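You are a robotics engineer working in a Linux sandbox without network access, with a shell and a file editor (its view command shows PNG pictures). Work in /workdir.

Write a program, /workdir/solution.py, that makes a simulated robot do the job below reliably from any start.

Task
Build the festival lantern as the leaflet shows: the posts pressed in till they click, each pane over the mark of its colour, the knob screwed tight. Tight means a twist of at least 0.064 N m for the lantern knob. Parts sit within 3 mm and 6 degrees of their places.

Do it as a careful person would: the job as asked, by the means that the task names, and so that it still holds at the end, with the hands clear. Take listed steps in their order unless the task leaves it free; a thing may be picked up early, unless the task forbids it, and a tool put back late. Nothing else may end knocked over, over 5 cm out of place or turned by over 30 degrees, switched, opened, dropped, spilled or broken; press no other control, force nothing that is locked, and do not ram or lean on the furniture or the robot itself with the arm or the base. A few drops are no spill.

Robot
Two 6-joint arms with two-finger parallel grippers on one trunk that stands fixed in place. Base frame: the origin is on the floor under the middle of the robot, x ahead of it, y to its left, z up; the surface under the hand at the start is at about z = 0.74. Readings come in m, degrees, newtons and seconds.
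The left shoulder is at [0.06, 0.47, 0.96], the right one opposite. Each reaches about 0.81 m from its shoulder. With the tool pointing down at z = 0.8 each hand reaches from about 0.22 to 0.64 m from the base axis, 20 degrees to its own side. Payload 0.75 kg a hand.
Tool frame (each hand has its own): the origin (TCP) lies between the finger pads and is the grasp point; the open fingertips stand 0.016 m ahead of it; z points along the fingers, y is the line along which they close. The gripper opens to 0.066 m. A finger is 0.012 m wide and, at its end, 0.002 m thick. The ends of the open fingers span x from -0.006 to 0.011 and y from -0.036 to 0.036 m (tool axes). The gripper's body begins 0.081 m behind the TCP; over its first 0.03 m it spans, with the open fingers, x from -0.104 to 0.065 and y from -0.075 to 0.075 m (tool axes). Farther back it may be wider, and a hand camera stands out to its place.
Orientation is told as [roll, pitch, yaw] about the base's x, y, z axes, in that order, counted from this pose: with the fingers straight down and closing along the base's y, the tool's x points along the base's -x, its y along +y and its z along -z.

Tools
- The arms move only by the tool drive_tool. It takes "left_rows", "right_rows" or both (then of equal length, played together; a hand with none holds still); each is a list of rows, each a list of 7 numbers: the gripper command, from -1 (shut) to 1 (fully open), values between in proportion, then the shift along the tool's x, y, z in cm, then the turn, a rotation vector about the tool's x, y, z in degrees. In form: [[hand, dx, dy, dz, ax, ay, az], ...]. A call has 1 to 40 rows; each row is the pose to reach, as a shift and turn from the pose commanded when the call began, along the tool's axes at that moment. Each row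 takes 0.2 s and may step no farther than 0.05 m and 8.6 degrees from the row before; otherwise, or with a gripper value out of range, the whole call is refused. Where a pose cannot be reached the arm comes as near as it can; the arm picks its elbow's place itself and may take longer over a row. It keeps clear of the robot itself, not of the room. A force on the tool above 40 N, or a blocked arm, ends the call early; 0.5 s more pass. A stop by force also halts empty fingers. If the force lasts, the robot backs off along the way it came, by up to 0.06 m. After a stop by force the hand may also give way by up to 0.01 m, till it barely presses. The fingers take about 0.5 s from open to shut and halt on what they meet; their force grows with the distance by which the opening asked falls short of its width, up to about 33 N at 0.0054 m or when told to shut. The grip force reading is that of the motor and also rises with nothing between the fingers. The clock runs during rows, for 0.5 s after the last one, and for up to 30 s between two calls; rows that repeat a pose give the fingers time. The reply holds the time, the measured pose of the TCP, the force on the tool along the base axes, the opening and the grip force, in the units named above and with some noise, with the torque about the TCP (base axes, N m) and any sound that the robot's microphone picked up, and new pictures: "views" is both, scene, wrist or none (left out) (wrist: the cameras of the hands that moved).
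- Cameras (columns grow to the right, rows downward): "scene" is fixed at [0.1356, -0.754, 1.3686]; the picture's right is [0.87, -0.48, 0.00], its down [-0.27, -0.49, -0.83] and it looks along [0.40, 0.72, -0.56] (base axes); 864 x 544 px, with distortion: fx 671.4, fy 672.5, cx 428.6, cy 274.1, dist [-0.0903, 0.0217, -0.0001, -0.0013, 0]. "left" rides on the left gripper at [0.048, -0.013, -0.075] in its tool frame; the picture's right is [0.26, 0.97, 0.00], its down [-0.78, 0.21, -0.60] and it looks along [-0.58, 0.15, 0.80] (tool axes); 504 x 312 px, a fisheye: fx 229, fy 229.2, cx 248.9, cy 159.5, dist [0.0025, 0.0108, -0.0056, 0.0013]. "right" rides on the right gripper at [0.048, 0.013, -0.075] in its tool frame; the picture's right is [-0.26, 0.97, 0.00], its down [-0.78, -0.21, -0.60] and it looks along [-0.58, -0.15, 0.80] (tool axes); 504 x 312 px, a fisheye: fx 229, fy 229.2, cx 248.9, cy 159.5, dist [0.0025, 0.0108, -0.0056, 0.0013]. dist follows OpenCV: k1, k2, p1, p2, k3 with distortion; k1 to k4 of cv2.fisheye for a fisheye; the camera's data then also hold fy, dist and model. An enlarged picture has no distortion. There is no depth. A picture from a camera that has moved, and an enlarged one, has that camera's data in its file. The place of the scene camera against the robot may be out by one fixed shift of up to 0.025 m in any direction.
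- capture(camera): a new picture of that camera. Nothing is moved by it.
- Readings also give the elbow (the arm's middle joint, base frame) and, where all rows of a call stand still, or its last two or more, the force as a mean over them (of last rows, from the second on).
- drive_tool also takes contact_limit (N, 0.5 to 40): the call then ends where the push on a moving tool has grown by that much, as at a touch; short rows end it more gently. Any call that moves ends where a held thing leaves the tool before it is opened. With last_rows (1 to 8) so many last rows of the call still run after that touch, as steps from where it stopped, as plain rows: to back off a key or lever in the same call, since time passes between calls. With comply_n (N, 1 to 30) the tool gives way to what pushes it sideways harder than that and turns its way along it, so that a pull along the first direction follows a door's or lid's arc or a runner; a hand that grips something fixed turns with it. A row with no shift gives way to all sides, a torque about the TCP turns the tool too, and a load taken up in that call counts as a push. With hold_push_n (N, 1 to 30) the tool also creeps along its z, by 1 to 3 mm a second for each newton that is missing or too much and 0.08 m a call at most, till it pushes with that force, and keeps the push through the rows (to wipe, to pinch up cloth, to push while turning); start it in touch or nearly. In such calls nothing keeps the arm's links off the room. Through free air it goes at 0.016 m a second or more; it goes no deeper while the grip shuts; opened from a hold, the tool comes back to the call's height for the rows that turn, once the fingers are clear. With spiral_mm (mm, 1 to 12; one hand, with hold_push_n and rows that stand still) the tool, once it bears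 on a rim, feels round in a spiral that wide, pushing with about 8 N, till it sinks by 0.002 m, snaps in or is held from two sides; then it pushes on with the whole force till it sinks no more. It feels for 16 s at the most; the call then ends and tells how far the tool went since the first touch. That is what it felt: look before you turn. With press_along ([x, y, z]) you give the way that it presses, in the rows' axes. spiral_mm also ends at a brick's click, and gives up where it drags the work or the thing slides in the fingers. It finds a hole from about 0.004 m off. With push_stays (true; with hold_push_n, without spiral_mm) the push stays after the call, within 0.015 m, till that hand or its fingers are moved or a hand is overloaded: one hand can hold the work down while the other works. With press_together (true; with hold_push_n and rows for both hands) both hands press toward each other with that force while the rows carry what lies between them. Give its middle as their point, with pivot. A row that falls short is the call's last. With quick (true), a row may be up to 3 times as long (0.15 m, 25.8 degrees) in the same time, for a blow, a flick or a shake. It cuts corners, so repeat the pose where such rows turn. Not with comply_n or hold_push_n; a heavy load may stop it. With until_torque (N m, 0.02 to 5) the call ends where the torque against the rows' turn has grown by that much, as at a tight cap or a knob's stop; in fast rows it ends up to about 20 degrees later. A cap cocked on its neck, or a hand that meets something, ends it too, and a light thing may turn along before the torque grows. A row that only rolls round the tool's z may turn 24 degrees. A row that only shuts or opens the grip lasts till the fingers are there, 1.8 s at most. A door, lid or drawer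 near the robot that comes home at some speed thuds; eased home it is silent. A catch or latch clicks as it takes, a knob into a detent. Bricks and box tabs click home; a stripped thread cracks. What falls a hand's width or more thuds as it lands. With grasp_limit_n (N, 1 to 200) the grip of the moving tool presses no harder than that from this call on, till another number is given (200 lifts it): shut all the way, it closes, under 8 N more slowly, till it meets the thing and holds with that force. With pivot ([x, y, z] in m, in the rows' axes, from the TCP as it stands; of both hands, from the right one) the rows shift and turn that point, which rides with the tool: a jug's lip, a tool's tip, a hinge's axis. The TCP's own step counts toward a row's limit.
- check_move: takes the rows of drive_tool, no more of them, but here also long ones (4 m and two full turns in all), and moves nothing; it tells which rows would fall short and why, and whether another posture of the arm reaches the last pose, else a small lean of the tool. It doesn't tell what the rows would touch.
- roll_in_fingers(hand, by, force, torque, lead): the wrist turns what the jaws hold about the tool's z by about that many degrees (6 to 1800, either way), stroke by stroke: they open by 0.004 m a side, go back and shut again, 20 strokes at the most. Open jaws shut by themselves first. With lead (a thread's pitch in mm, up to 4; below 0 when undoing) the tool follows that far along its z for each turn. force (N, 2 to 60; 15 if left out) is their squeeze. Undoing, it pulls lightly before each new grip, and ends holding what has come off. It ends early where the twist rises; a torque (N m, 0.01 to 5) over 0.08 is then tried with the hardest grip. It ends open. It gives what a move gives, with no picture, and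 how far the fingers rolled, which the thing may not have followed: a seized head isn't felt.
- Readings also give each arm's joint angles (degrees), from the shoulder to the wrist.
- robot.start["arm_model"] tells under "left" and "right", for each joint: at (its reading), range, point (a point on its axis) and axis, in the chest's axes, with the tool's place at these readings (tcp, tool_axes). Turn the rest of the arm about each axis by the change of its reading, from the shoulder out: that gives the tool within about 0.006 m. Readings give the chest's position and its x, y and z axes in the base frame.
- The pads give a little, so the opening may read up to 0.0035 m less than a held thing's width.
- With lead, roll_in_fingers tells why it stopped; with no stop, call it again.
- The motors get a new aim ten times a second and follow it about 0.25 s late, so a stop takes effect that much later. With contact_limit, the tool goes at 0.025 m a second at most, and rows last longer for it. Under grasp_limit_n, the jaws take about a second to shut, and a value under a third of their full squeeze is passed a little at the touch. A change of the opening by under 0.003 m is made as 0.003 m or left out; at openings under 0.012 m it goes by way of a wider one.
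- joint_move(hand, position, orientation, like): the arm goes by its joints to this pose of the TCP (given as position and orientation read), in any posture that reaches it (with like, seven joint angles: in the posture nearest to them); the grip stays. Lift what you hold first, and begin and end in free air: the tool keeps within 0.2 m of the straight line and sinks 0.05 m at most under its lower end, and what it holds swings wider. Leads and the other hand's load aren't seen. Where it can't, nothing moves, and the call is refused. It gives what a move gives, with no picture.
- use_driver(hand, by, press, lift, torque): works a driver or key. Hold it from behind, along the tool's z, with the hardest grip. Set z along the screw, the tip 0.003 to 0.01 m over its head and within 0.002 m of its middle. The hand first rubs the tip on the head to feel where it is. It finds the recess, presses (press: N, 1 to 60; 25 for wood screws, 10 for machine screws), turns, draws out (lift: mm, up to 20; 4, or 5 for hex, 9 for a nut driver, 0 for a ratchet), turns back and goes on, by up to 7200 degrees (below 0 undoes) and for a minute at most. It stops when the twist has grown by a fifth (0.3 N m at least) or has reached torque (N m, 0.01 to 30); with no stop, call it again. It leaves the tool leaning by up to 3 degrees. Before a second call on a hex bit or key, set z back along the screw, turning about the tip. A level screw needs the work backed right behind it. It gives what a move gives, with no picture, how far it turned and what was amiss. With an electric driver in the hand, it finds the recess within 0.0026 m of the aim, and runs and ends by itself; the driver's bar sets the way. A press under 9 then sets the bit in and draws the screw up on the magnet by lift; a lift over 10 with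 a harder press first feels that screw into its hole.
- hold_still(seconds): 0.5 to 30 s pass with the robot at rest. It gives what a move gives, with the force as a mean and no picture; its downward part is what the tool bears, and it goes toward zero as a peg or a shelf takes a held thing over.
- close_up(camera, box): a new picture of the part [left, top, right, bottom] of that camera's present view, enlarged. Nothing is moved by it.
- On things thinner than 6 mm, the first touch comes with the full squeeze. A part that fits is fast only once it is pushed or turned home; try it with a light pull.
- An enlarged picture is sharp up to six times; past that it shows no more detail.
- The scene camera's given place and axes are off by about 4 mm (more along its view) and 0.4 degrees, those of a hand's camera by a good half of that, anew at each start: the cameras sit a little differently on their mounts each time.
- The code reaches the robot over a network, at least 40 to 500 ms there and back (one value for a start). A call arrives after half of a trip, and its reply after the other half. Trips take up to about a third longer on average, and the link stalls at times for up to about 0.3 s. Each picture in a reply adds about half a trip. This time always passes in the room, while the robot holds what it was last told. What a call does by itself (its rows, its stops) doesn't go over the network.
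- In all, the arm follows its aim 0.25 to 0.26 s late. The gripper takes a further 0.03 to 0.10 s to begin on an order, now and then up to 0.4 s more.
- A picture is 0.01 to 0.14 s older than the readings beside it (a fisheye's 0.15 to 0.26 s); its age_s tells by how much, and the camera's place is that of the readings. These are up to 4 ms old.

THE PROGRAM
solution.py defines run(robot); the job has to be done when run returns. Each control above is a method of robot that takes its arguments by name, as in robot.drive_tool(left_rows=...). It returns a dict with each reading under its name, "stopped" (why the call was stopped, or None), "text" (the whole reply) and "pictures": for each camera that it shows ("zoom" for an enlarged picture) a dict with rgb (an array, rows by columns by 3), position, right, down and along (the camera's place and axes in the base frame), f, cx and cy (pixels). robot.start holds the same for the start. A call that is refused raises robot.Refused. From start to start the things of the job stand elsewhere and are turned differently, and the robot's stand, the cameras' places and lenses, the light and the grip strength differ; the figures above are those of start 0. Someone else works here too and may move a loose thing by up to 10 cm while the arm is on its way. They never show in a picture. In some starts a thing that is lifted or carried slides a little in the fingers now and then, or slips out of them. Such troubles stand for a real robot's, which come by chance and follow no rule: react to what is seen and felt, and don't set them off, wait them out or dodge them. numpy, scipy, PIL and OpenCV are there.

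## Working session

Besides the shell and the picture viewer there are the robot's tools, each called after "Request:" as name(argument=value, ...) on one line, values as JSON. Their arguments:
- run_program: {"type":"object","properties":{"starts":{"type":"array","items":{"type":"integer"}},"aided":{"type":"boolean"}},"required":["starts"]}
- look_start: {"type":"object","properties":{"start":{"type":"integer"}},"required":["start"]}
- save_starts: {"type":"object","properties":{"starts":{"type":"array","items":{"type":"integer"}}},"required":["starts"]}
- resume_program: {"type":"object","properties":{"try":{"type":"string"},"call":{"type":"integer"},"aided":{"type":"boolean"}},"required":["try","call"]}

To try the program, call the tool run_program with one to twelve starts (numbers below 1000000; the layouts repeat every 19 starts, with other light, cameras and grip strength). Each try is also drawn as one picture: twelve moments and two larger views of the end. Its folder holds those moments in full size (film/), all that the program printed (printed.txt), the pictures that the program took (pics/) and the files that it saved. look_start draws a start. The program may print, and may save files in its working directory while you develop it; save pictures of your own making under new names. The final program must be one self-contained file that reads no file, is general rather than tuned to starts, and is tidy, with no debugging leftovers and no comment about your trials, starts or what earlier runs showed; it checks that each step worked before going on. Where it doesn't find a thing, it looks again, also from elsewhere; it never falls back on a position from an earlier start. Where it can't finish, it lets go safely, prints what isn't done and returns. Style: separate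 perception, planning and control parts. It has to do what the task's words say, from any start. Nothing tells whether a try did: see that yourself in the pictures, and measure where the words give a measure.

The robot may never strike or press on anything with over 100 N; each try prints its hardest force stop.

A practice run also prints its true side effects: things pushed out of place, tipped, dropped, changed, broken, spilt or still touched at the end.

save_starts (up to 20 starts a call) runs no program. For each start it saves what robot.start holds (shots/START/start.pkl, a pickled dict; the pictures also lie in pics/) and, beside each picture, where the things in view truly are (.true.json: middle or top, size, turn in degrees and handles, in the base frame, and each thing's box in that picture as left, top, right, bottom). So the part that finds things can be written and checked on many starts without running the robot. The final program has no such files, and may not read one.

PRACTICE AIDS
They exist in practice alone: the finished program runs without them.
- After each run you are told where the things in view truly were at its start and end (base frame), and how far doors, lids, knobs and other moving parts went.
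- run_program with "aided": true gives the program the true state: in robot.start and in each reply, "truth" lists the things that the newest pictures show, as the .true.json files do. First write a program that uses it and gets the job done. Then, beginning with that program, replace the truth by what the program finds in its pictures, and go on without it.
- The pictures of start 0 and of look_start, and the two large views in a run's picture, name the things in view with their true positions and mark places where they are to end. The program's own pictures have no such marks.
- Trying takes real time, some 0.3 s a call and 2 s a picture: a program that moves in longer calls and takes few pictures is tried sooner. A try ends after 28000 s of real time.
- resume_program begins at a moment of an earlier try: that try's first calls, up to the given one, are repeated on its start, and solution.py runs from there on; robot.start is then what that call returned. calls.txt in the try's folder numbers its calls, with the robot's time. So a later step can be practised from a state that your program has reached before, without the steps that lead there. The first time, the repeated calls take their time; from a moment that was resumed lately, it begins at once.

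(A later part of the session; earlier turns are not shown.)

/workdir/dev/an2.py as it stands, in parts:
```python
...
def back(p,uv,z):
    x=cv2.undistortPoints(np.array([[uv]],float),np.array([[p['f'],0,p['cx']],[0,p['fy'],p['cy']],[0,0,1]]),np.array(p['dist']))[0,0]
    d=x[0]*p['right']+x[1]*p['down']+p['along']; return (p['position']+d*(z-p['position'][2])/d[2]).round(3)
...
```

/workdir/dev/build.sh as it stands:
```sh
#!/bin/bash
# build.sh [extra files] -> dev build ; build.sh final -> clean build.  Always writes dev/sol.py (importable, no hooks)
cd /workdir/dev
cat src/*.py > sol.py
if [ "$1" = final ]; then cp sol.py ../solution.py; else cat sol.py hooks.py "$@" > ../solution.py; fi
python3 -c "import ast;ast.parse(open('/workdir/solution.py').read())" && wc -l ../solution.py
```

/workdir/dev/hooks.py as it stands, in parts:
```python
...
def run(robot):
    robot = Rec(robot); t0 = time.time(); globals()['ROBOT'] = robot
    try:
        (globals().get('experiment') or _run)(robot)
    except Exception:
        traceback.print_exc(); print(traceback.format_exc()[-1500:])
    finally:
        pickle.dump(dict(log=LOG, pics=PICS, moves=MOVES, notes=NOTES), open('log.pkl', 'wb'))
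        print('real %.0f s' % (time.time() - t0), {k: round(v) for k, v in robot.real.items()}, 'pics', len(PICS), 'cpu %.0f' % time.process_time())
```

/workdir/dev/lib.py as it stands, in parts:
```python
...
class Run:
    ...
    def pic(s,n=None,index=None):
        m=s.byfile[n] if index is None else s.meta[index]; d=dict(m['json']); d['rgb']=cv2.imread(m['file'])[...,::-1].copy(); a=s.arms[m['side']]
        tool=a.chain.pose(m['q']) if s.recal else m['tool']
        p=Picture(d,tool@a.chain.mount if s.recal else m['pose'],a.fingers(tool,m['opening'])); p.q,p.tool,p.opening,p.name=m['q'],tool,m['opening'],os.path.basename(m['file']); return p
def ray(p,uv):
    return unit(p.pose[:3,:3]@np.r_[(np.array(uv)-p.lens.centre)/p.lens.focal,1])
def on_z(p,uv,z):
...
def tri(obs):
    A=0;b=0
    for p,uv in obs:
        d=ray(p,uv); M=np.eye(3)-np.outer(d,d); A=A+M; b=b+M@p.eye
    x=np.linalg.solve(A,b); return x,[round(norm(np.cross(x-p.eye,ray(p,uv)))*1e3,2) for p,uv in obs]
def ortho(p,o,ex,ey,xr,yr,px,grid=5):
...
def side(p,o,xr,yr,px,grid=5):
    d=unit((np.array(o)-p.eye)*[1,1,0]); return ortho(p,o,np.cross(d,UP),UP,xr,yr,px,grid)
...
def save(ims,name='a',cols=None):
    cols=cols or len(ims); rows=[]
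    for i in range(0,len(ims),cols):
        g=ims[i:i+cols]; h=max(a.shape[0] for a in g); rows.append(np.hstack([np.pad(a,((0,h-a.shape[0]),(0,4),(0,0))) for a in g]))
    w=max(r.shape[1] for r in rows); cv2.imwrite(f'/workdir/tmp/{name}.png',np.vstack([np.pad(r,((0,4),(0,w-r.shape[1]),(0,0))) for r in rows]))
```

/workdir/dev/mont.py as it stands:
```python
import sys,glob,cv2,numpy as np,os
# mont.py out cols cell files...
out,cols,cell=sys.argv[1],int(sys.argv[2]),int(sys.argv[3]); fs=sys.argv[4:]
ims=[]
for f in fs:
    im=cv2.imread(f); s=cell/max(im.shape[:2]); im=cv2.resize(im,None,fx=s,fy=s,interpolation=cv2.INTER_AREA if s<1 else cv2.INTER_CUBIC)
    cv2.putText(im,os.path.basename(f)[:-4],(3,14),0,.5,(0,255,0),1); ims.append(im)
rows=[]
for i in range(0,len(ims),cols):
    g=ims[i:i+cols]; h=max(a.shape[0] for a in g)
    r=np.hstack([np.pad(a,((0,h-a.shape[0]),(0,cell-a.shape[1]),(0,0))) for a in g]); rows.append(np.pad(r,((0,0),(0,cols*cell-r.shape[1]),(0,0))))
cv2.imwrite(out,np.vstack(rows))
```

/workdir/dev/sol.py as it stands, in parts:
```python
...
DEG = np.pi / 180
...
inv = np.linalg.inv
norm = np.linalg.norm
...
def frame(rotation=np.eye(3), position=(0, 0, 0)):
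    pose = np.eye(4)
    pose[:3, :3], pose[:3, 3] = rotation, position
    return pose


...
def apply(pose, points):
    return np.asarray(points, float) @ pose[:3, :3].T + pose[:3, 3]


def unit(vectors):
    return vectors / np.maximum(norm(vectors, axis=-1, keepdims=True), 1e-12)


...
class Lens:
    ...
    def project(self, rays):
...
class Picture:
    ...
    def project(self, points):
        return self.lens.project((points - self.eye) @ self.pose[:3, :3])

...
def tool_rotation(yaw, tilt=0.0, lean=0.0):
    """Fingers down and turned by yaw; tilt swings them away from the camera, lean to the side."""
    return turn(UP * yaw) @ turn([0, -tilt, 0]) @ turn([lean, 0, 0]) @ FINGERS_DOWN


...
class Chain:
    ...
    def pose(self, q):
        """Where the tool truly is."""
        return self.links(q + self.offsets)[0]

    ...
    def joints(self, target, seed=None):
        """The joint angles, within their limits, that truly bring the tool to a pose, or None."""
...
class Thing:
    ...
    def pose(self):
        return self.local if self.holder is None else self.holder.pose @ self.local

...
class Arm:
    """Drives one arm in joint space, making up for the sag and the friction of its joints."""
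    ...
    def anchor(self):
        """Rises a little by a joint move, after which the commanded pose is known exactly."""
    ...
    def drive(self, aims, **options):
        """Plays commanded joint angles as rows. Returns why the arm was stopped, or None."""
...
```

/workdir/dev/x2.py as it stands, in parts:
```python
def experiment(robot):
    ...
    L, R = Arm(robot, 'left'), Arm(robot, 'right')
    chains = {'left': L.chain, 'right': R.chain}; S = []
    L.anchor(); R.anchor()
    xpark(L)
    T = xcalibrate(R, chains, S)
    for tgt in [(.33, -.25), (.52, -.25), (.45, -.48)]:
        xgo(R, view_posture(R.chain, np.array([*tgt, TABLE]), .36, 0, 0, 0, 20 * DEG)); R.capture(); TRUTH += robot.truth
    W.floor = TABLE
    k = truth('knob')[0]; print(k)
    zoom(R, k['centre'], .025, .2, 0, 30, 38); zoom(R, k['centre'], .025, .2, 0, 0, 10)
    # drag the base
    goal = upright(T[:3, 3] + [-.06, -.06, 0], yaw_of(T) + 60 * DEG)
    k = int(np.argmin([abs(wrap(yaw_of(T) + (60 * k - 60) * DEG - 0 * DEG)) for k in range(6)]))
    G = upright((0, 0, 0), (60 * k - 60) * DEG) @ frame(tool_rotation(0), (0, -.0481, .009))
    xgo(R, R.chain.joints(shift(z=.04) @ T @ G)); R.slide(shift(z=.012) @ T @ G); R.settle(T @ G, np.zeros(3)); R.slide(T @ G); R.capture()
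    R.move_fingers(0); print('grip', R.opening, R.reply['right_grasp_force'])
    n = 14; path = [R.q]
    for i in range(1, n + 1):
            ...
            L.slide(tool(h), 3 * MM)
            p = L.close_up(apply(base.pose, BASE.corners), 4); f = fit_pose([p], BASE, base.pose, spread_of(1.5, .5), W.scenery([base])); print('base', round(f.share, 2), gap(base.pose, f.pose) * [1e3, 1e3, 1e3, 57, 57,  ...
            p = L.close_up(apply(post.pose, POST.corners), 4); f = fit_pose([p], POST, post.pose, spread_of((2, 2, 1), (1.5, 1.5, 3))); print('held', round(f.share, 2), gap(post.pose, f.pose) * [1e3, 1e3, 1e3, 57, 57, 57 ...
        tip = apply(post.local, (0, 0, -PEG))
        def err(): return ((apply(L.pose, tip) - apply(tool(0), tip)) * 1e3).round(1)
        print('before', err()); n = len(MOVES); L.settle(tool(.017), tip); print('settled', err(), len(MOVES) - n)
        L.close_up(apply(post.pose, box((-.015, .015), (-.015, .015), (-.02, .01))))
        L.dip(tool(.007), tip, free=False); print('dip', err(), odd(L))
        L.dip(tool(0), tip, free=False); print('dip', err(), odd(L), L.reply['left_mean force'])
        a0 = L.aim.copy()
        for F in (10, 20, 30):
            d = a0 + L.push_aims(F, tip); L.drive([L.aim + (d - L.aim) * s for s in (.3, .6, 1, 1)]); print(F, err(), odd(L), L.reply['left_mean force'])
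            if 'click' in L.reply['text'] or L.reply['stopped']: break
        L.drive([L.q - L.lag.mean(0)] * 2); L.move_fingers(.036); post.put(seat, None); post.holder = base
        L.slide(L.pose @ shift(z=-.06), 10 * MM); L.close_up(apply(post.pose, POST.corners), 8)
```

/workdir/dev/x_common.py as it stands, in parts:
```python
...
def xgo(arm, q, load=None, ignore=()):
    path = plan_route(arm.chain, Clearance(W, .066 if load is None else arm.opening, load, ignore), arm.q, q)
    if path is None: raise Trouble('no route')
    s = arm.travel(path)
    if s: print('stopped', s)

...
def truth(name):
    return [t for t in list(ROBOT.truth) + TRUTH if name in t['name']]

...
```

View /workdir/tmp/a.png

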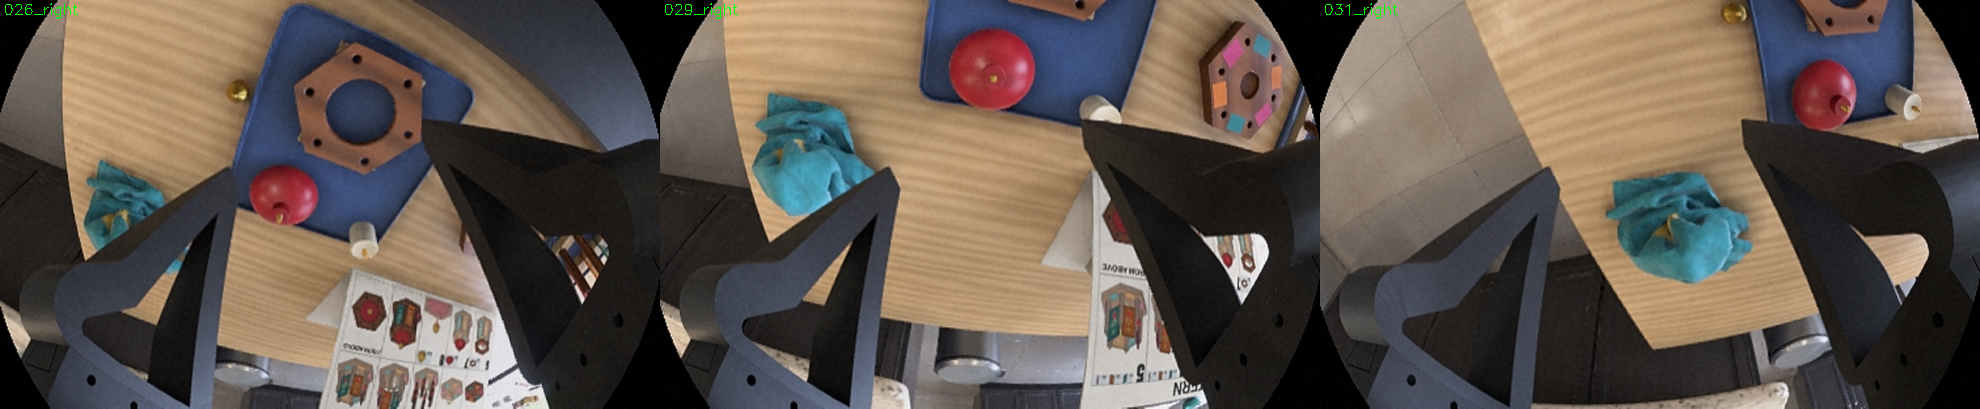

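```bash
cd /workdir/dev && python3 - <<'E'
s=open('lib.py').read()
s=s.replace('''    return unit(p.pose[:3,:3]@np.r_[(np.array(uv)-p.lens.centre)/p.lens.focal,1])''','''    m=(np.array(uv,float)-p.lens.centre)/p.lens.focal
    if p.lens.fisheye is not None:
        m=least_squares(lambda a:p.lens.project(np.r_[unit(a)*np.sin(norm(a)),np.cos(norm(a))])-uv,m).x
        return p.pose[:3,:3]@np.r_[unit(m)*np.sin(norm(m)),np.cos(norm(m))]
    return unit(p.pose[:3,:3]@np.r_[m,1])''')
open('lib.py','w').write(s)
E
python3 - <<'E'
import sys; sys.path.insert(0,'/workdir/dev')
from lib import *
r=Run('007_start1'); k=504/660
x,e=tri([(r.pic(26),(239*k,91*k)),(r.pic(31),((1735-1320)*k,13*k))]); print(x*1e3,e)
s=open('/workdir/dev/x2.py').read().replace("k = truth('knob')[0]; print(k)","k = dict(centre=[%.4f, %.4f, .754])"%tuple(x[:2])); open('/workdir/dev/x2.py','w').write(s)
E
./build.sh x_common.py x2.py
```

```text
[ 346.11 -372.94  747.78] [np.float64(0.17), np.float64(0.17)]
1231 ../solution.py
```

Request:
run_program(starts=[1], aided=true)

```text
start 1: the program ran to its end; ended at 71 s after 35 calls; force stops 0; side effects: lantern base is still touched; picture: runs/008_start1/film.png
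truly, at the start (base frame, m): lantern base middle [0.367, 0.059, 0.751], turned 34.0 degrees; electric candle middle [0.48, -0.152, 0.773], turned 18.0 degrees; pink lantern pane middle [0.398, 0.374, 0.796], turned -84.0 degrees; orange lantern pane middle [0.261, 0.36, 0.796], turned -84.0 degrees; teal lantern pane middle [0.444, 0.378, 0.796], turned -84.0 degrees; pink lantern pane middle [0.49, 0.383, 0.796], turned -84.0 degrees; orange lantern pane middle [0.352, 0.369, 0.796], turned -84.0 degrees; teal lantern pane middle [0.307, 0.364, 0.796], turned -84.0 degrees; lantern crown ring middle [0.312, -0.24, 0.757], turned -90.0 degrees; lantern dome middle [0.457, -0.282, 0.777], turned 27.0 degrees; lantern post middle [0.273, 0.241, 0.81], turned -84.0 degrees; lantern post middle [0.318, 0.245, 0.81], turned -84.0 degrees; lantern post middle [0.364, 0.25, 0.81], turned -84.0 degrees; lantern post middle [0.41, 0.254, 0.81], turned -84.0 degrees; lantern post middle [0.456, 0.259, 0.81], turned -84.0 degrees; lantern post middle [0.501, 0.263, 0.81], turned -84.0 degrees
truly, at the end (base frame, m): lantern base middle [0.305, -0.001, 0.751], turned 91.0 degrees; electric candle middle [0.48, -0.152, 0.773], turned 18.0 degrees; pink lantern pane middle [0.398, 0.374, 0.796], turned -84.0 degrees; orange lantern pane middle [0.261, 0.36, 0.796], turned -84.0 degrees; teal lantern pane middle [0.444, 0.378, 0.796], turned -84.0 degrees; pink lantern pane middle [0.49, 0.383, 0.796], turned -84.0 degrees; orange lantern pane middle [0.352, 0.369, 0.796], turned -84.0 degrees; teal lantern pane middle [0.307, 0.364, 0.796], turned -84.0 degrees; lantern crown ring middle [0.312, -0.24, 0.757], turned -90.0 degrees; lantern dome middle [0.457, -0.282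, 0.777], turned 27.0 degrees; lantern post middle [0.273, 0.241, 0.81], turned -84.0 degrees; lantern post middle [0.318, 0.245, 0.81], turned -84.0 degrees; lantern post middle [0.364, 0.25, 0.81], turned -84.0 degrees; lantern post middle [0.41, 0.254, 0.81], turned -84.0 degrees; lantern post middle [0.456, 0.259, 0.81], turned -84.0 degrees; lantern post middle [0.501, 0.263, 0.81], turned -84.0 degrees
r share 0.96 [-2.1 -1.1 -2.2] [-0.38 -0.29  0.71]
r share 0.97 [-1.4  1.  -1.1] [-0.    0.22 -0.19]
r share 0.95 [ 1.3 -0.9 -0.7] [-0.05 -0.07  0.03]
r share 0.87 [-1.7 -2.9 -0.7] [-0.05  0.04  0.29]
r share 0.94 [-0.  -0.3 -0.8] [-0.09  0.28 -0.08]
r share 0.97 [-0.9  0.8 -0.2] [-0.13  0.14  0.08]
no view [ 0.35 -0.37  0.75] 0.2 0 30
grip 0.0566 32.9
Traceback (most recent call last):
  File "solution.py", line 1098, in run
    (globals().get('experiment') or _run)(robot)
    ~~~~~~~~~~~~~~~~~~~~~~~~~~~~~~~~~~~~~^^^^^^^
  File "solution.py", line 1178, in experiment
    print('drag', R.creep(path[1:], free=False), gap(goal @ G, R.pose) * [1e3, 1e3, 1e3, 57, 57, 57], R.reply['right_mean force'])
                                                                                                      ~~~~~~~^^^^^^^^^^^^^^^^^^^^
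KeyError: 'right_mean force'
Traceback (most recent call last):
  File "solution.py", line 1098, in run
    (globals().get('experiment') or _run)(robot)
    ~~~~~~~~~~~~~~~~~~~~~~~~~~~~~~~~~~~~~^^^^^^^
  File "solution.py", line 1178, in experiment
    print('drag', R.creep(path[1:], free=False), gap(goal @ G, R.pose) * [1e3, 1e3, 1e3, 57, 57, 57], R.reply['right_mean force'])
                                                                                                      ~~~~~~~^^^^^^^^^^^^^^^^^^^^
KeyError: 'right_mean force'

real 131 s {'joint_move': 3, 'drive_tool': 107, 'capture': 8, 'close_up': 9} pics 14 cpu 5
```

```bash
cd /workdir/dev && sed -i "s/\['right_mean force'\]/['right_force']/g; s/\['left_mean force'\]/['left_force']/g; s/zoom(R, k\['centre'\], .025, .2, 0, 30, 38)/zoom(R, k['centre'], .025, .17, 60, 25, 38)/" x2.py && sed -i 's/traceback.print_exc(); print(traceback.format_exc()\[-1500:\])/print(traceback.format_exc()[-700:])/' hooks.py && ./build.sh x_common.py x2.py
```

```text
1231 ../solution.py
```

Request:
run_program(starts=[1], aided=true)

```text
start 1: the program ran to its end; ended at 236 s after 120 calls; force stops 0; side effects: none; picture: runs/009_start1/film.png
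truly, at the start (base frame, m): lantern base middle [0.367, 0.059, 0.751], turned 34.0 degrees; electric candle middle [0.48, -0.152, 0.773], turned 18.0 degrees; pink lantern pane middle [0.398, 0.374, 0.796], turned -84.0 degrees; orange lantern pane middle [0.261, 0.36, 0.796], turned -84.0 degrees; teal lantern pane middle [0.444, 0.378, 0.796], turned -84.0 degrees; pink lantern pane middle [0.49, 0.383, 0.796], turned -84.0 degrees; orange lantern pane middle [0.352, 0.369, 0.796], turned -84.0 degrees; teal lantern pane middle [0.307, 0.364, 0.796], turned -84.0 degrees; lantern crown ring middle [0.312, -0.24, 0.757], turned -90.0 degrees; lantern dome middle [0.457, -0.282, 0.777], turned 27.0 degrees; lantern post middle [0.273, 0.241, 0.81], turned -84.0 degrees; lantern post middle [0.318, 0.245, 0.81], turned -84.0 degrees; lantern post middle [0.364, 0.25, 0.81], turned -84.0 degrees; lantern post middle [0.41, 0.254, 0.81], turned -84.0 degrees; lantern post middle [0.456, 0.259, 0.81], turned -84.0 degrees; lantern post middle [0.501, 0.263, 0.81], turned -84.0 degrees
truly, at the end (base frame, m): lantern base middle [0.305, -0.002, 0.751], turned 91.0 degrees; electric candle middle [0.48, -0.152, 0.773], turned 18.0 degrees; pink lantern pane middle [0.398, 0.373, 0.796], turned -84.0 degrees; orange lantern pane middle [0.261, 0.36, 0.796], turned -84.0 degrees; teal lantern pane middle [0.444, 0.378, 0.796], turned -84.0 degrees; pink lantern pane middle [0.49, 0.382, 0.796], turned -84.0 degrees; orange lantern pane middle [0.352, 0.369, 0.796], turned -84.0 degrees; teal lantern pane middle [0.307, 0.364, 0.796], turned -84.0 degrees; lantern crown ring middle [0.312, -0.24, 0.757], turned -90.0 degrees; lantern dome middle [0.457, -0.282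, 0.777], turned 27.0 degrees; lantern post middle [0.252, -0.034, 0.813], turned -89.0 degrees; lantern post middle [0.359, 0.03, 0.813], turned -149.0 degrees; lantern post middle [0.364, 0.249, 0.81], turned -84.0 degrees; lantern post middle [0.41, 0.254, 0.81], turned -84.0 degrees; lantern post middle [0.456, 0.259, 0.81], turned -84.0 degrees; lantern post middle [0.502, 0.263, 0.81], turned -84.0 degrees
r share 0.96 [-2.1 -1.  -2.2] [-0.33 -0.32  0.73]
r share 0.96 [-1.6  1.  -0.8] [ 0.02  0.23 -0.18]
r share 0.95 [ 1.1 -1.  -1.1] [-0.06 -0.08  0.02]
r share 0.87 [-1.5 -3.3 -0.6] [-0.09  0.05  0.2 ]
r share 0.94 [ 0.  -0.2 -0.2] [-0.01  0.3  -0.04]
r share 0.97 [-0.4  0.3 -0.2] [-0.11  0.14  0.03]
grip 0.0566 33.0
drag None [ 1.08  0.57 -0.75  0.28 -0.1  -0.97] [2.9, 6.1, 0.0]
dragged 0.9723769780224444 [-0.65 -1.01 -0.09  0.    0.   -3.11]
l share 0.91 [  6.1 -17.    7. ] [-0.75 -2.79 -1.88]
l share 0.91 [ 1.   0.7 -1. ] [ 0.35 -0.09  0.25]
l share 0.90 [ 0.5  1.2 -1.5] [ 0.23 -0.24  0.06]
l share 0.50 [ 0.5 -5.3 -0.6] [-0.37  0.21 -0.27]
l share 0.88 [ 0.8  2.6 -3.6] [ 0.61 -0.35  0.11]
l share 0.92 [ 0.7 -1.3  0.9] [0.13 0.12 0.19]
rack 0.6912402654378962 [-5.28  0.62  1.22  0.49 -1.95 14.11]
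post 0.74 [-1.18  1.26  0.25  0.03  0.06  0.38]
grip 0.0168 33.2
base 0.93 [-0.72 -0.67  0.43  0.1   0.11  0.06]
held 0.78 [-0.38 -0.72  0.46 -0.23 -0.99 -0.56]
base 0.93 [-0.02 -0.07  0.14  0.01  0.01 -0.01]
held 0.78 [-0.13  0.03  0.24 -0.09 -0.01  0.03]
before [ 0.2  1.2 16.4]
settled [ 0.4 -2.6 15.7] 6
dip [ 0.6 -0.2  6.2] {'t': 190.4}
dip [ 0.5 -0.9  2.1] {'t': 192.0} [-1.1, 2.8, 6.5]
10 [-0.3 -0.1  1. ] {'t': 193.5, 'heard': 'snap'} [-0.9, 5.1, 19.0]
20 [-1.7  1.6 -1.5] {'t': 194.9} [-0.3, -0.6, 23.2]
30 [ -5.2   7.2 -16.3] {'t': 196.3} [2.6, -6.5, 19.2]
post 0.71 [-1.51 -0.64  0.3  -0.    0.11  0.37]
grip 0.0164 33.0
base 0.9 [ 0.46 -1.01 -0.66 -0.11 -0.08  0.21]
held 0.73 [ 0.16 -0.19  0.3  -0.24 -0.95 -0.39]
base 0.9 [-0.03 -0.01  0.16 -0.02  0.03  0.04]
held 0.74 [ 0.01 -0.01  0.16 -0.08 -0.09 -0.07]
before [-0.2  0.1 15.9]
settled [-0.2  0.1 15.9] 0
dip [ 2.5 -2.9  9.1] {'t': 224.9}
dip [ 0.8 -0.7  2.2] {'t': 226.7} [-1.7, 3.8, 5.3]
10 [-0.6  0.7  0.2] {'t': 228.1, 'heard': 'snap'} [-3.3, 4.9, 16.7]
20 [-0.6  0.4 -0.1] {'t': 229.6} [-0.7, 1.4, 23.6]
30 [ -4.8   6.5 -13.5] {'t': 231.0} [5.1, -7.0, 18.5]
real 416 s {'joint_move': 2, 'drive_tool': 356, 'capture': 9, 'close_up': 36} pics 44 cpu 14
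```

```bash
cd /workdir/dev; cat > m6.py <<'E'
from lib import *
r=Run(sys.argv[1],True)
for m in r.moves:
    c=r.arms[m['side']].chain
    print(m['side'][0],m['call'],len(m['path']),'F' if m['k'].get('free',True) else 'c','want',(m['path'][-1]-m['q0'])/DEG,'daim',(m['aim']-m['aim0'])/DEG,'got',(m['q']-m['q0'])/DEG,'e',(m['q']-m['aim'])/DEG)
E
python3 m6.py 009_start1; cd ../runs/009_start1/pics; ls *zoom.png | tr '\n' ' '; python3 /workdir/dev/mont.py /workdir/tmp/a.png 4 480 $(ls *zoom.png | sed -n '7,8p;18,23p')
```

```text
r 31 7 F want [-0.02  2.99  0.52  0.15 -3.33  0.16] daim [ 0.    3.04  1.38  0.25 -3.62  0.2 ] got [-0.01  3.23  0.52  0.3  -3.16  0.26] e [ 0.01  0.64  0.06 -0.09  0.47 -0.1 ]
r 32 1 F want [-0.01  0.    0.   -0.15 -0.4  -0.1 ] daim [ 0.    0.    0.   -0.5  -0.36 -0.4 ] got [ 0.01 -0.   -0.02 -0.46 -0.63 -0.06] e [ 0.02  0.64  0.03 -0.06  0.2   0.25]
r 33 1 F want [-0.02  0.    0.    0.3   0.27 -0.04] daim [ 0.    0.    0.    0.42  0.77 -0.03] got [ 0.01 -0.04  0.16  0.23  0.04  0.03] e [ 0.03  0.6   0.19 -0.24 -0.53  0.31]
r 34 2 F want [-0.03  0.92  0.05  0.08 -0.89 -0.08] daim [-0.12  1.    0.19  0.06 -1.74 -0.06] got [-0.03  0.96  0.12  0.04 -1.11 -0.08] e [ 0.12  0.56  0.12 -0.26  0.1   0.29]
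r 37 14 c want [ -1.72 -11.43  22.78  -0.06 -11.09 -62.69] daim [ -1.96 -12.71  22.87  -0.35 -11.32 -61.95] got [ -1.82 -11.34  22.77   0.02 -11.47 -61.85] e [ 0.03  1.89  0.08  0.17 -0.17  1.13]
r 39 5 F want [-0.   -4.04 -0.84 -0.    4.88 -0.  ] daim [ 0.   -3.97 -1.59  0.    5.18  0.  ] got [-0.01 -3.7  -0.7   0.01  5.14 -0.5 ] e [-0.08  2.14  0.98  0.08 -0.23 -0.13]
l 63 14 F want [  0.71  10.53   3.81   0.25 -13.02   0.65] daim [  0.36  10.28   3.75   0.48 -13.17   0.44] got [  0.74  10.25   3.98   0.25 -13.27   0.89] e [-0.09  0.12  0.21 -0.25  0.05  0.04]
l 65 8 c want [ 0.   -5.06 -2.76 -0.29  7.82  0.37] daim [ 0.   -6.64 -3.42 -0.5   8.08  0.35] got [-0.04 -5.62 -2.94 -0.21  8.06 -0.04] e [-0.14  1.24  0.68  0.33 -0.06 -0.49]
l 76 8 F want [-0.08  1.79  1.28  0.   -3.23  0.31] daim [-0.11  1.98  1.91  0.   -2.95  0.26] got [-0.05  2.01  1.41 -0.01 -3.42  0.39] e [ 0.14  0.39  0.27 -0.07 -0.02 -0.  ]
l 79 1 F want [-0.45  0.81 -1.09  1.04  0.79 -0.26] daim [-0.47  0.9  -1.6   1.21  1.04 -0.47] got [-0.46  0.65 -0.69  0.97  0.51 -0.29] e [ 0.13  0.12  1.24 -0.32 -0.58  0.17]
l 82 1 F want [ 0.05  0.    0.    0.02 -0.19  0.08] daim [ 0.24  0.    0.    0.   -0.91  0.22] got [ 0.01  0.31 -0.63  0.36  0.26  0.04] e [-0.14  0.42  0.69  0.08  0.53 -0.09]
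l 83 1 F want [ 0.03  0.    0.   -0.32  0.2   0.02] daim [ 0.02  0.    0.   -0.49  1.25  0.  ] got [ 0.03  0.04 -0.03 -0.49  0.38  0.18] e [-0.13  0.46  0.66  0.08 -0.34  0.1 ]
l 84 1 F want [ 0.01  0.    0.    0.15 -0.17 -0.14] daim [ 0.    0.    0.    0.54 -0.95 -0.23] got [ 0.    0.15 -0.13  0.46 -0.29 -0.42] e [-0.13  0.61  0.53  0.01  0.32 -0.09]
l 85 1 F want [-0.    0.    0.   -0.28  0.2   0.25] daim [ 0.    0.    0.   -0.45  0.95  0.24] got [ 0.06  0.09 -0.1  -0.51  0.59  0.28] e [-0.07  0.7   0.42 -0.06 -0.04 -0.04]
l 86 1 F want [-0.06  0.    0.    0.2  -0.31 -0.01] daim [-0.26  0.    0.    0.29 -0.73  0.  ] got [-0.06 -0.03  0.05  0.38 -0.14  0.06] e [0.13 0.67 0.47 0.02 0.55 0.02]
l 87 1 F want [-0.    0.    0.   -0.17 -0.22 -0.09] daim [ 0.    0.    0.   -0.19 -0.18 -0.11] got [-0.02 -0.    0.01 -0.02 -0.71  0.1 ] e [0.11 0.67 0.48 0.19 0.02 0.23]
l 89 5 c want [ 0.03  0.93  0.   -0.11 -0.15 -0.17] daim [ 0.    1.42  0.   -0.12 -0.42 -0.13] got [-0.    1.13 -0.19 -0.15 -0.09 -0.28] e [0.1  0.34 0.33 0.13 0.32 0.08]
l 90 4 c want [ 0.03  0.68  0.    0.03 -0.39  0.12] daim [ 0.26  0.87  0.    0.22 -0.34  0.26] got [ 0.05  0.42  0.08 -0.04 -0.5   0.2 ] e [-0.12 -0.11  0.41 -0.13  0.16  0.02]
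l 96 7 F want [ 0.13 -5.68 -1.83  0.06  7.51 -0.04] daim [ 0.23 -6.38 -3.07  0.1   8.2  -0.09] got [ 0.05 -5.2  -2.71 -0.    8.07 -0.1 ] e [-0.21  2.28  0.28 -0.12  0.32  0.13]
l 100 14 F want [ -2.37   9.83   3.08  -3.29 -11.25   2.89] daim [ -2.41   9.78   3.09  -3.31 -11.47   3.05] got [ -2.39   9.79   3.05  -3.5  -11.47   3.25] e [ 0.11  0.12  0.17 -0.04  0.05  0.3 ]
l 101 1 F want [ 0.04  0.    0.    0.2   0.32 -0.36] daim [ 0.34  0.    0.    0.27  0.35 -0.22] got [ 0.06  0.09  0.04  0.17  0.03 -0.61] e [-0.17  0.2   0.2  -0.14 -0.27 -0.09]
l 103 8 c want [-0.   -4.7  -2.47  2.42  6.81 -3.31] daim [ 0.   -6.52 -3.24  2.56  6.98 -3.54] got [ 0.16 -5.53 -2.69  2.74  6.68 -3.36] e [-0.04  1.36  0.7   0.19 -0.34 -0.02]
l 105 8 F want [ 0.06  2.05  1.27  0.22 -2.68 -0.3 ] daim [ 0.15  2.38  1.77  0.12 -2.93  0.01] got [ 0.2   2.26  1.38  0.06 -2.84 -0.15] e [-0.04  0.33  0.29 -0.3   0.    0.19]
l 108 2 F want [-0.4   0.88 -0.9   0.91  0.46 -0.12] daim [-0.6   0.97 -1.48  0.83  0.63 -0.1 ] got [-0.29  0.86 -0.62  0.82  0.12 -0.17] e [ 0.23  0.2   1.2  -0.35 -0.55  0.11]
l 112 5 c want [-0.07  1.03  0.    0.12 -0.73  0.13] daim [-0.11  1.02  0.    0.14 -1.38  0.07] got [-0.14  1.11 -0.49  0.17 -0.81  0.03] e [ 0.15  0.29  0.73 -0.28 -0.01  0.02]
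l 113 5 c want [ 0.06  0.97  0.   -0.05  0.05  0.1 ] daim [ 0.32  1.05  0.   -0.39 -0.04 -0.  ] got [ 0.04  0.93 -0.38 -0.05  0.44  0.13] e [-0.14  0.16  0.35  0.06  0.46  0.15]
l 119 7 F want [-0.13 -6.93 -0.17 -0.08  7.1   0.05] daim [-0.36 -7.98 -0.64 -0.19  7.53 -0.26] got [-0.19 -6.97 -0.69 -0.27  7.36  0.06] e [ 0.15  2.15  0.62 -0.13 -0.22  0.13]
008_zoom.png 011_zoom.png 014_zoom.png 017_zoom.png 021_zoom.png 024_zoom.png 034_zoom.png 037_zoom.png 051_zoom.png 059_zoom.png 062_zoom.png 065_zoom.png 068_zoom.png 072_zoom.png 075_zoom.png 078_zoom.png 080_zoom.png 088_zoom.png 090_zoom.png 092_zoom.png 093_zoom.png 098_zoom.png 099_zoom.png 101_zoom.png 102_zoom.png 110_zoom.png 120_zoom.png 123_zoom.png 131_zoom.png 132_zoom.png 134_zoom.png 135_zoom.png 136_zoom.png 146_zoom.png 
```

View /workdir/tmp/a.png

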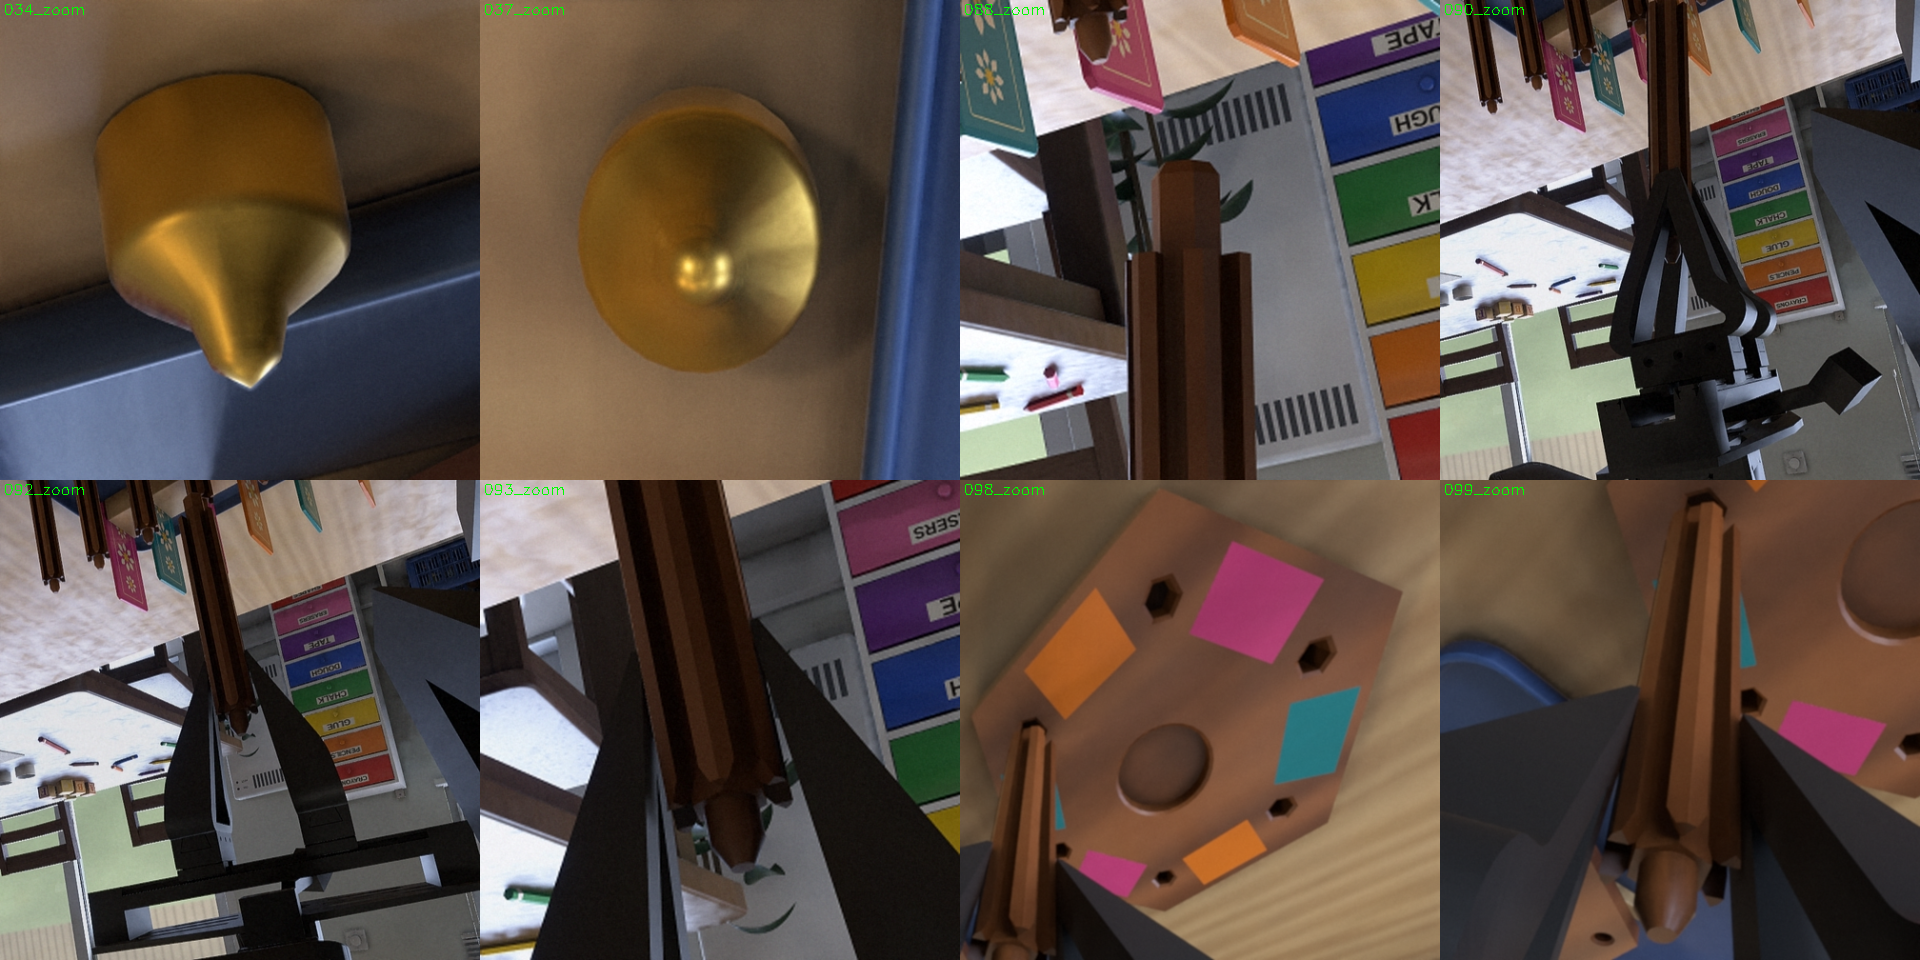

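```bash
cd /workdir/dev && cat > x3.py <<'E'
def experiment(robot):
    L = Arm(robot, 'left'); L.anchor(); rng = np.random.default_rng(1)
    q = L.chain.joints(frame(tool_rotation(-30 * DEG, 15 * DEG), (.52, .25, .95))); xgo(L, q)
    centre = L.lag.mean(0); L.drive([L.q - centre] * 2)
    for j, amps in ((4, (.8, 1.3, 2.2)), (2, (1.3,)), (0, (.4,))):
        for amp in amps:
            for s in (1, -1):
                out = []
                for i in range(4):
                    q0 = L.q.copy(); aim = L.q - centre; aim[j] += rng.uniform(-.4, .4) * DEG * (.3 if j == 0 else 1); back = aim.copy(); back[j] -= s * amp * DEG
                    L.drive([back, back, aim]); e = (L.q - aim - centre) / DEG; d = (L.q - q0) / DEG; d[j] = 0
                    out.append('%5.2f(%.2f)' % (e[j], np.abs(d[:5]).max()))
                print(j, amp, s, *out)
E
./build.sh x_common.py x3.py; cat > m7.py <<'E'
from lib import *
r=Run('009_start1',True); P={n:r.pic(n) for n in (34,37,88,90,92,93)}
k=504/480
tip,e=tri([(P[34],(251*k,386*k)),(P[37],((704-480)*k,272*k))]); print(tip*1e3,e)
H=[n for n in r.notes if isinstance(n[0],str) and n[0]=='held']
_,tool,op,post=H[0]
ims=[side(P[34],tip,(-16,16),(-36,4),14,2),side(P[88],post[:3,3],(-14,14),(-18,12),18,2)]
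_,tool,op,post=H[1]; s=np.sign((P[90].eye-tool[:3,3])@tool[:3,1]); print(s,apply(inv(tool),P[90].eye))
ims.append(ortho(P[90],apply(tool,(0,s*op/2,0)),tool[:3,0],-tool[:3,2],(-70,90),(-30,130),3.5,10))
_,tool,op,post=H[2]; print(apply(inv(tool),P[92].eye))
ims.append(ortho(P[92],tool[:3,3],tool[:3,1],-tool[:3,2],(-70,70),(-30,130),3.5,10))
save(ims)
E
python3 m7.py
```

```text
1168 ../solution.py
[ 345.83 -375.26  768.45] [np.float64(0.16), np.float64(0.16)]
-1.0 [ 0.07 -0.25 -0.07]
[-0.26 -0.02 -0.07]
```

Request:
run_program(starts=[1,4])

```text
start 1: the program ran to its end; ended at 56 s after 43 calls; force stops 0; side effects: none; picture: runs/010_start1/film.png
truly, at the start (base frame, m): lantern base middle [0.367, 0.059, 0.751], turned 34.0 degrees; electric candle middle [0.48, -0.152, 0.773], turned 18.0 degrees; pink lantern pane middle [0.398, 0.374, 0.796], turned -84.0 degrees; orange lantern pane middle [0.261, 0.36, 0.796], turned -84.0 degrees; teal lantern pane middle [0.444, 0.378, 0.796], turned -84.0 degrees; pink lantern pane middle [0.49, 0.383, 0.796], turned -84.0 degrees; orange lantern pane middle [0.352, 0.369, 0.796], turned -84.0 degrees; teal lantern pane middle [0.307, 0.364, 0.796], turned -84.0 degrees; lantern crown ring middle [0.312, -0.24, 0.757], turned -90.0 degrees; lantern dome middle [0.457, -0.282, 0.777], turned 27.0 degrees; lantern post middle [0.273, 0.241, 0.81], turned -84.0 degrees; lantern post middle [0.318, 0.245, 0.81], turned -84.0 degrees; lantern post middle [0.364, 0.25, 0.81], turned -84.0 degrees; lantern post middle [0.41, 0.254, 0.81], turned -84.0 degrees; lantern post middle [0.456, 0.259, 0.81], turned -84.0 degrees; lantern post middle [0.501, 0.263, 0.81], turned -84.0 degrees
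truly, at the end (base frame, m): lantern base middle [0.367, 0.059, 0.751], turned 34.0 degrees; electric candle middle [0.48, -0.152, 0.773], turned 18.0 degrees; pink lantern pane middle [0.398, 0.374, 0.796], turned -84.0 degrees; orange lantern pane middle [0.261, 0.36, 0.796], turned -84.0 degrees; teal lantern pane middle [0.444, 0.378, 0.796], turned -84.0 degrees; pink lantern pane middle [0.49, 0.383, 0.796], turned -84.0 degrees; orange lantern pane middle [0.352, 0.369, 0.796], turned -84.0 degrees; teal lantern pane middle [0.307, 0.364, 0.796], turned -84.0 degrees; lantern crown ring middle [0.312, -0.24, 0.757], turned -90.0 degrees; lantern dome middle [0.457, -0.282, 0.777], turned 27.0 degrees; lantern post middle [0.273, 0.241, 0.81], turned -84.0 degrees; lantern post middle [0.318, 0.245, 0.81], turned -84.0 degrees; lantern post middle [0.364, 0.25, 0.81], turned -84.0 degrees; lantern post middle [0.41, 0.254, 0.81], turned -84.0 degrees; lantern post middle [0.456, 0.259, 0.81], turned -84.0 degrees; lantern post middle [0.501, 0.263, 0.81], turned -84.0 degrees
4 0.8 1 -0.15(0.05)  0.02(0.03) -0.01(0.03) -0.34(0.05)
4 0.8 -1  0.52(0.03)  0.29(0.05)  0.12(0.05)  0.63(0.04)
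4 1.3 1 -0.09(0.04)  0.01(0.07) -0.17(0.03) -0.10(0.04)
4 1.3 -1  0.45(0.10)  0.51(0.06)  0.05(0.03)  0.05(0.17)
4 2.2 1 -0.22(0.06)  0.13(0.11) -0.05(0.15) -0.12(0.05)
4 2.2 -1  0.53(0.05)  0.43(0.06)  0.30(0.09)  0.40(0.02)
2 1.3 1 -0.22(0.02) -0.34(0.09) -0.68(0.21) -0.45(0.26)
2 1.3 -1 -0.17(0.48)  0.15(0.17)  0.17(0.16)  0.12(0.27)
0 0.4 1 -0.12(0.03) -0.06(0.29) -0.15(0.32) -0.16(0.04)
0 0.4 -1  0.14(0.14)  0.15(0.05)  0.14(0.18)  0.16(0.10)
real 92 s {'joint_move': 1, 'drive_tool': 90} pics 0 cpu 1

start 4: the program ran to its end; ended at 62 s after 43 calls; force stops 0; side effects: none; picture: runs/010_start4/film.png
truly, at the start (base frame, m): lantern base middle [0.314, 0.054, 0.751], turned -107.0 degrees; electric candle middle [0.535, -0.259, 0.769], turned 61.0 degrees; pink lantern pane middle [0.364, 0.379, 0.796], turned -94.0 degrees; orange lantern pane middle [0.226, 0.39, 0.796], turned -94.0 degrees; teal lantern pane middle [0.41, 0.376, 0.796], turned -94.0 degrees; pink lantern pane middle [0.456, 0.372, 0.796], turned -94.0 degrees; orange lantern pane middle [0.318, 0.383, 0.796], turned -94.0 degrees; teal lantern pane middle [0.272, 0.386, 0.796], turned -94.0 degrees; lantern crown ring middle [0.262, -0.24, 0.757], turned -90.0 degrees; lantern dome middle [0.398, -0.24, 0.776], turned -90.0 degrees; lantern post middle [0.217, 0.27, 0.81], turned -94.0 degrees; lantern post middle [0.263, 0.266, 0.81], turned -94.0 degrees; lantern post middle [0.309, 0.263, 0.81], turned -94.0 degrees; lantern post middle [0.355, 0.259, 0.81], turned -94.0 degrees; lantern post middle [0.401, 0.256, 0.81], turned -94.0 degrees; lantern post middle [0.447, 0.252, 0.81], turned -94.0 degrees
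truly, at the end (base frame, m): lantern base middle [0.314, 0.054, 0.751], turned -107.0 degrees; electric candle middle [0.535, -0.259, 0.769], turned 61.0 degrees; pink lantern pane middle [0.364, 0.379, 0.796], turned -94.0 degrees; orange lantern pane middle [0.226, 0.39, 0.796], turned -94.0 degrees; teal lantern pane middle [0.41, 0.376, 0.796], turned -94.0 degrees; pink lantern pane middle [0.456, 0.372, 0.796], turned -94.0 degrees; orange lantern pane middle [0.318, 0.383, 0.796], turned -94.0 degrees; teal lantern pane middle [0.272, 0.386, 0.796], turned -94.0 degrees; lantern crown ring middle [0.262, -0.24, 0.757], turned -90.0 degrees; lantern dome middle [0.398, -0.24, 0.776], turned -90.0 degrees; lantern post middle [0.217, 0.27, 0.81], turned -94.0 degrees; lantern post middle [0.263, 0.266, 0.81], turned -94.0 degrees; lantern post middle [0.309, 0.263, 0.81], turned -94.0 degrees; lantern post middle [0.355, 0.259, 0.81], turned -94.0 degrees; lantern post middle [0.401, 0.256, 0.81], turned -94.0 degrees; lantern post middle [0.447, 0.252, 0.81], turned -94.0 degrees
4 0.8 1 -0.07(0.16) -0.01(0.18)  0.07(0.10) -0.05(0.18)
4 0.8 -1  0.34(0.09)  0.26(0.17)  0.45(0.09)  0.28(0.16)
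4 1.3 1 -0.25(0.07) -0.02(0.04) -0.27(0.09) -0.03(0.00)
4 1.3 -1  0.61(0.13)  0.35(0.16)  0.13(0.15)  0.64(0.24)
4 2.2 1  0.01(0.12) -0.13(0.09) -0.26(0.04) -0.26(0.06)
4 2.2 -1  0.63(0.07)  0.48(0.04)  0.43(0.05)  0.08(0.07)
2 1.3 1 -0.31(0.12) -0.29(0.06) -0.34(0.09) -0.31(0.03)
2 1.3 -1  0.71(0.17)  0.53(0.08)  0.74(0.08)  0.59(0.05)
0 0.4 1 -0.03(0.22) -0.24(0.10) -0.25(0.14) -0.10(0.15)
0 0.4 -1  0.16(0.10)  0.26(0.21)  0.15(0.19)  0.25(0.05)
real 110 s {'joint_move': 1, 'drive_tool': 108} pics 0 cpu 1
```

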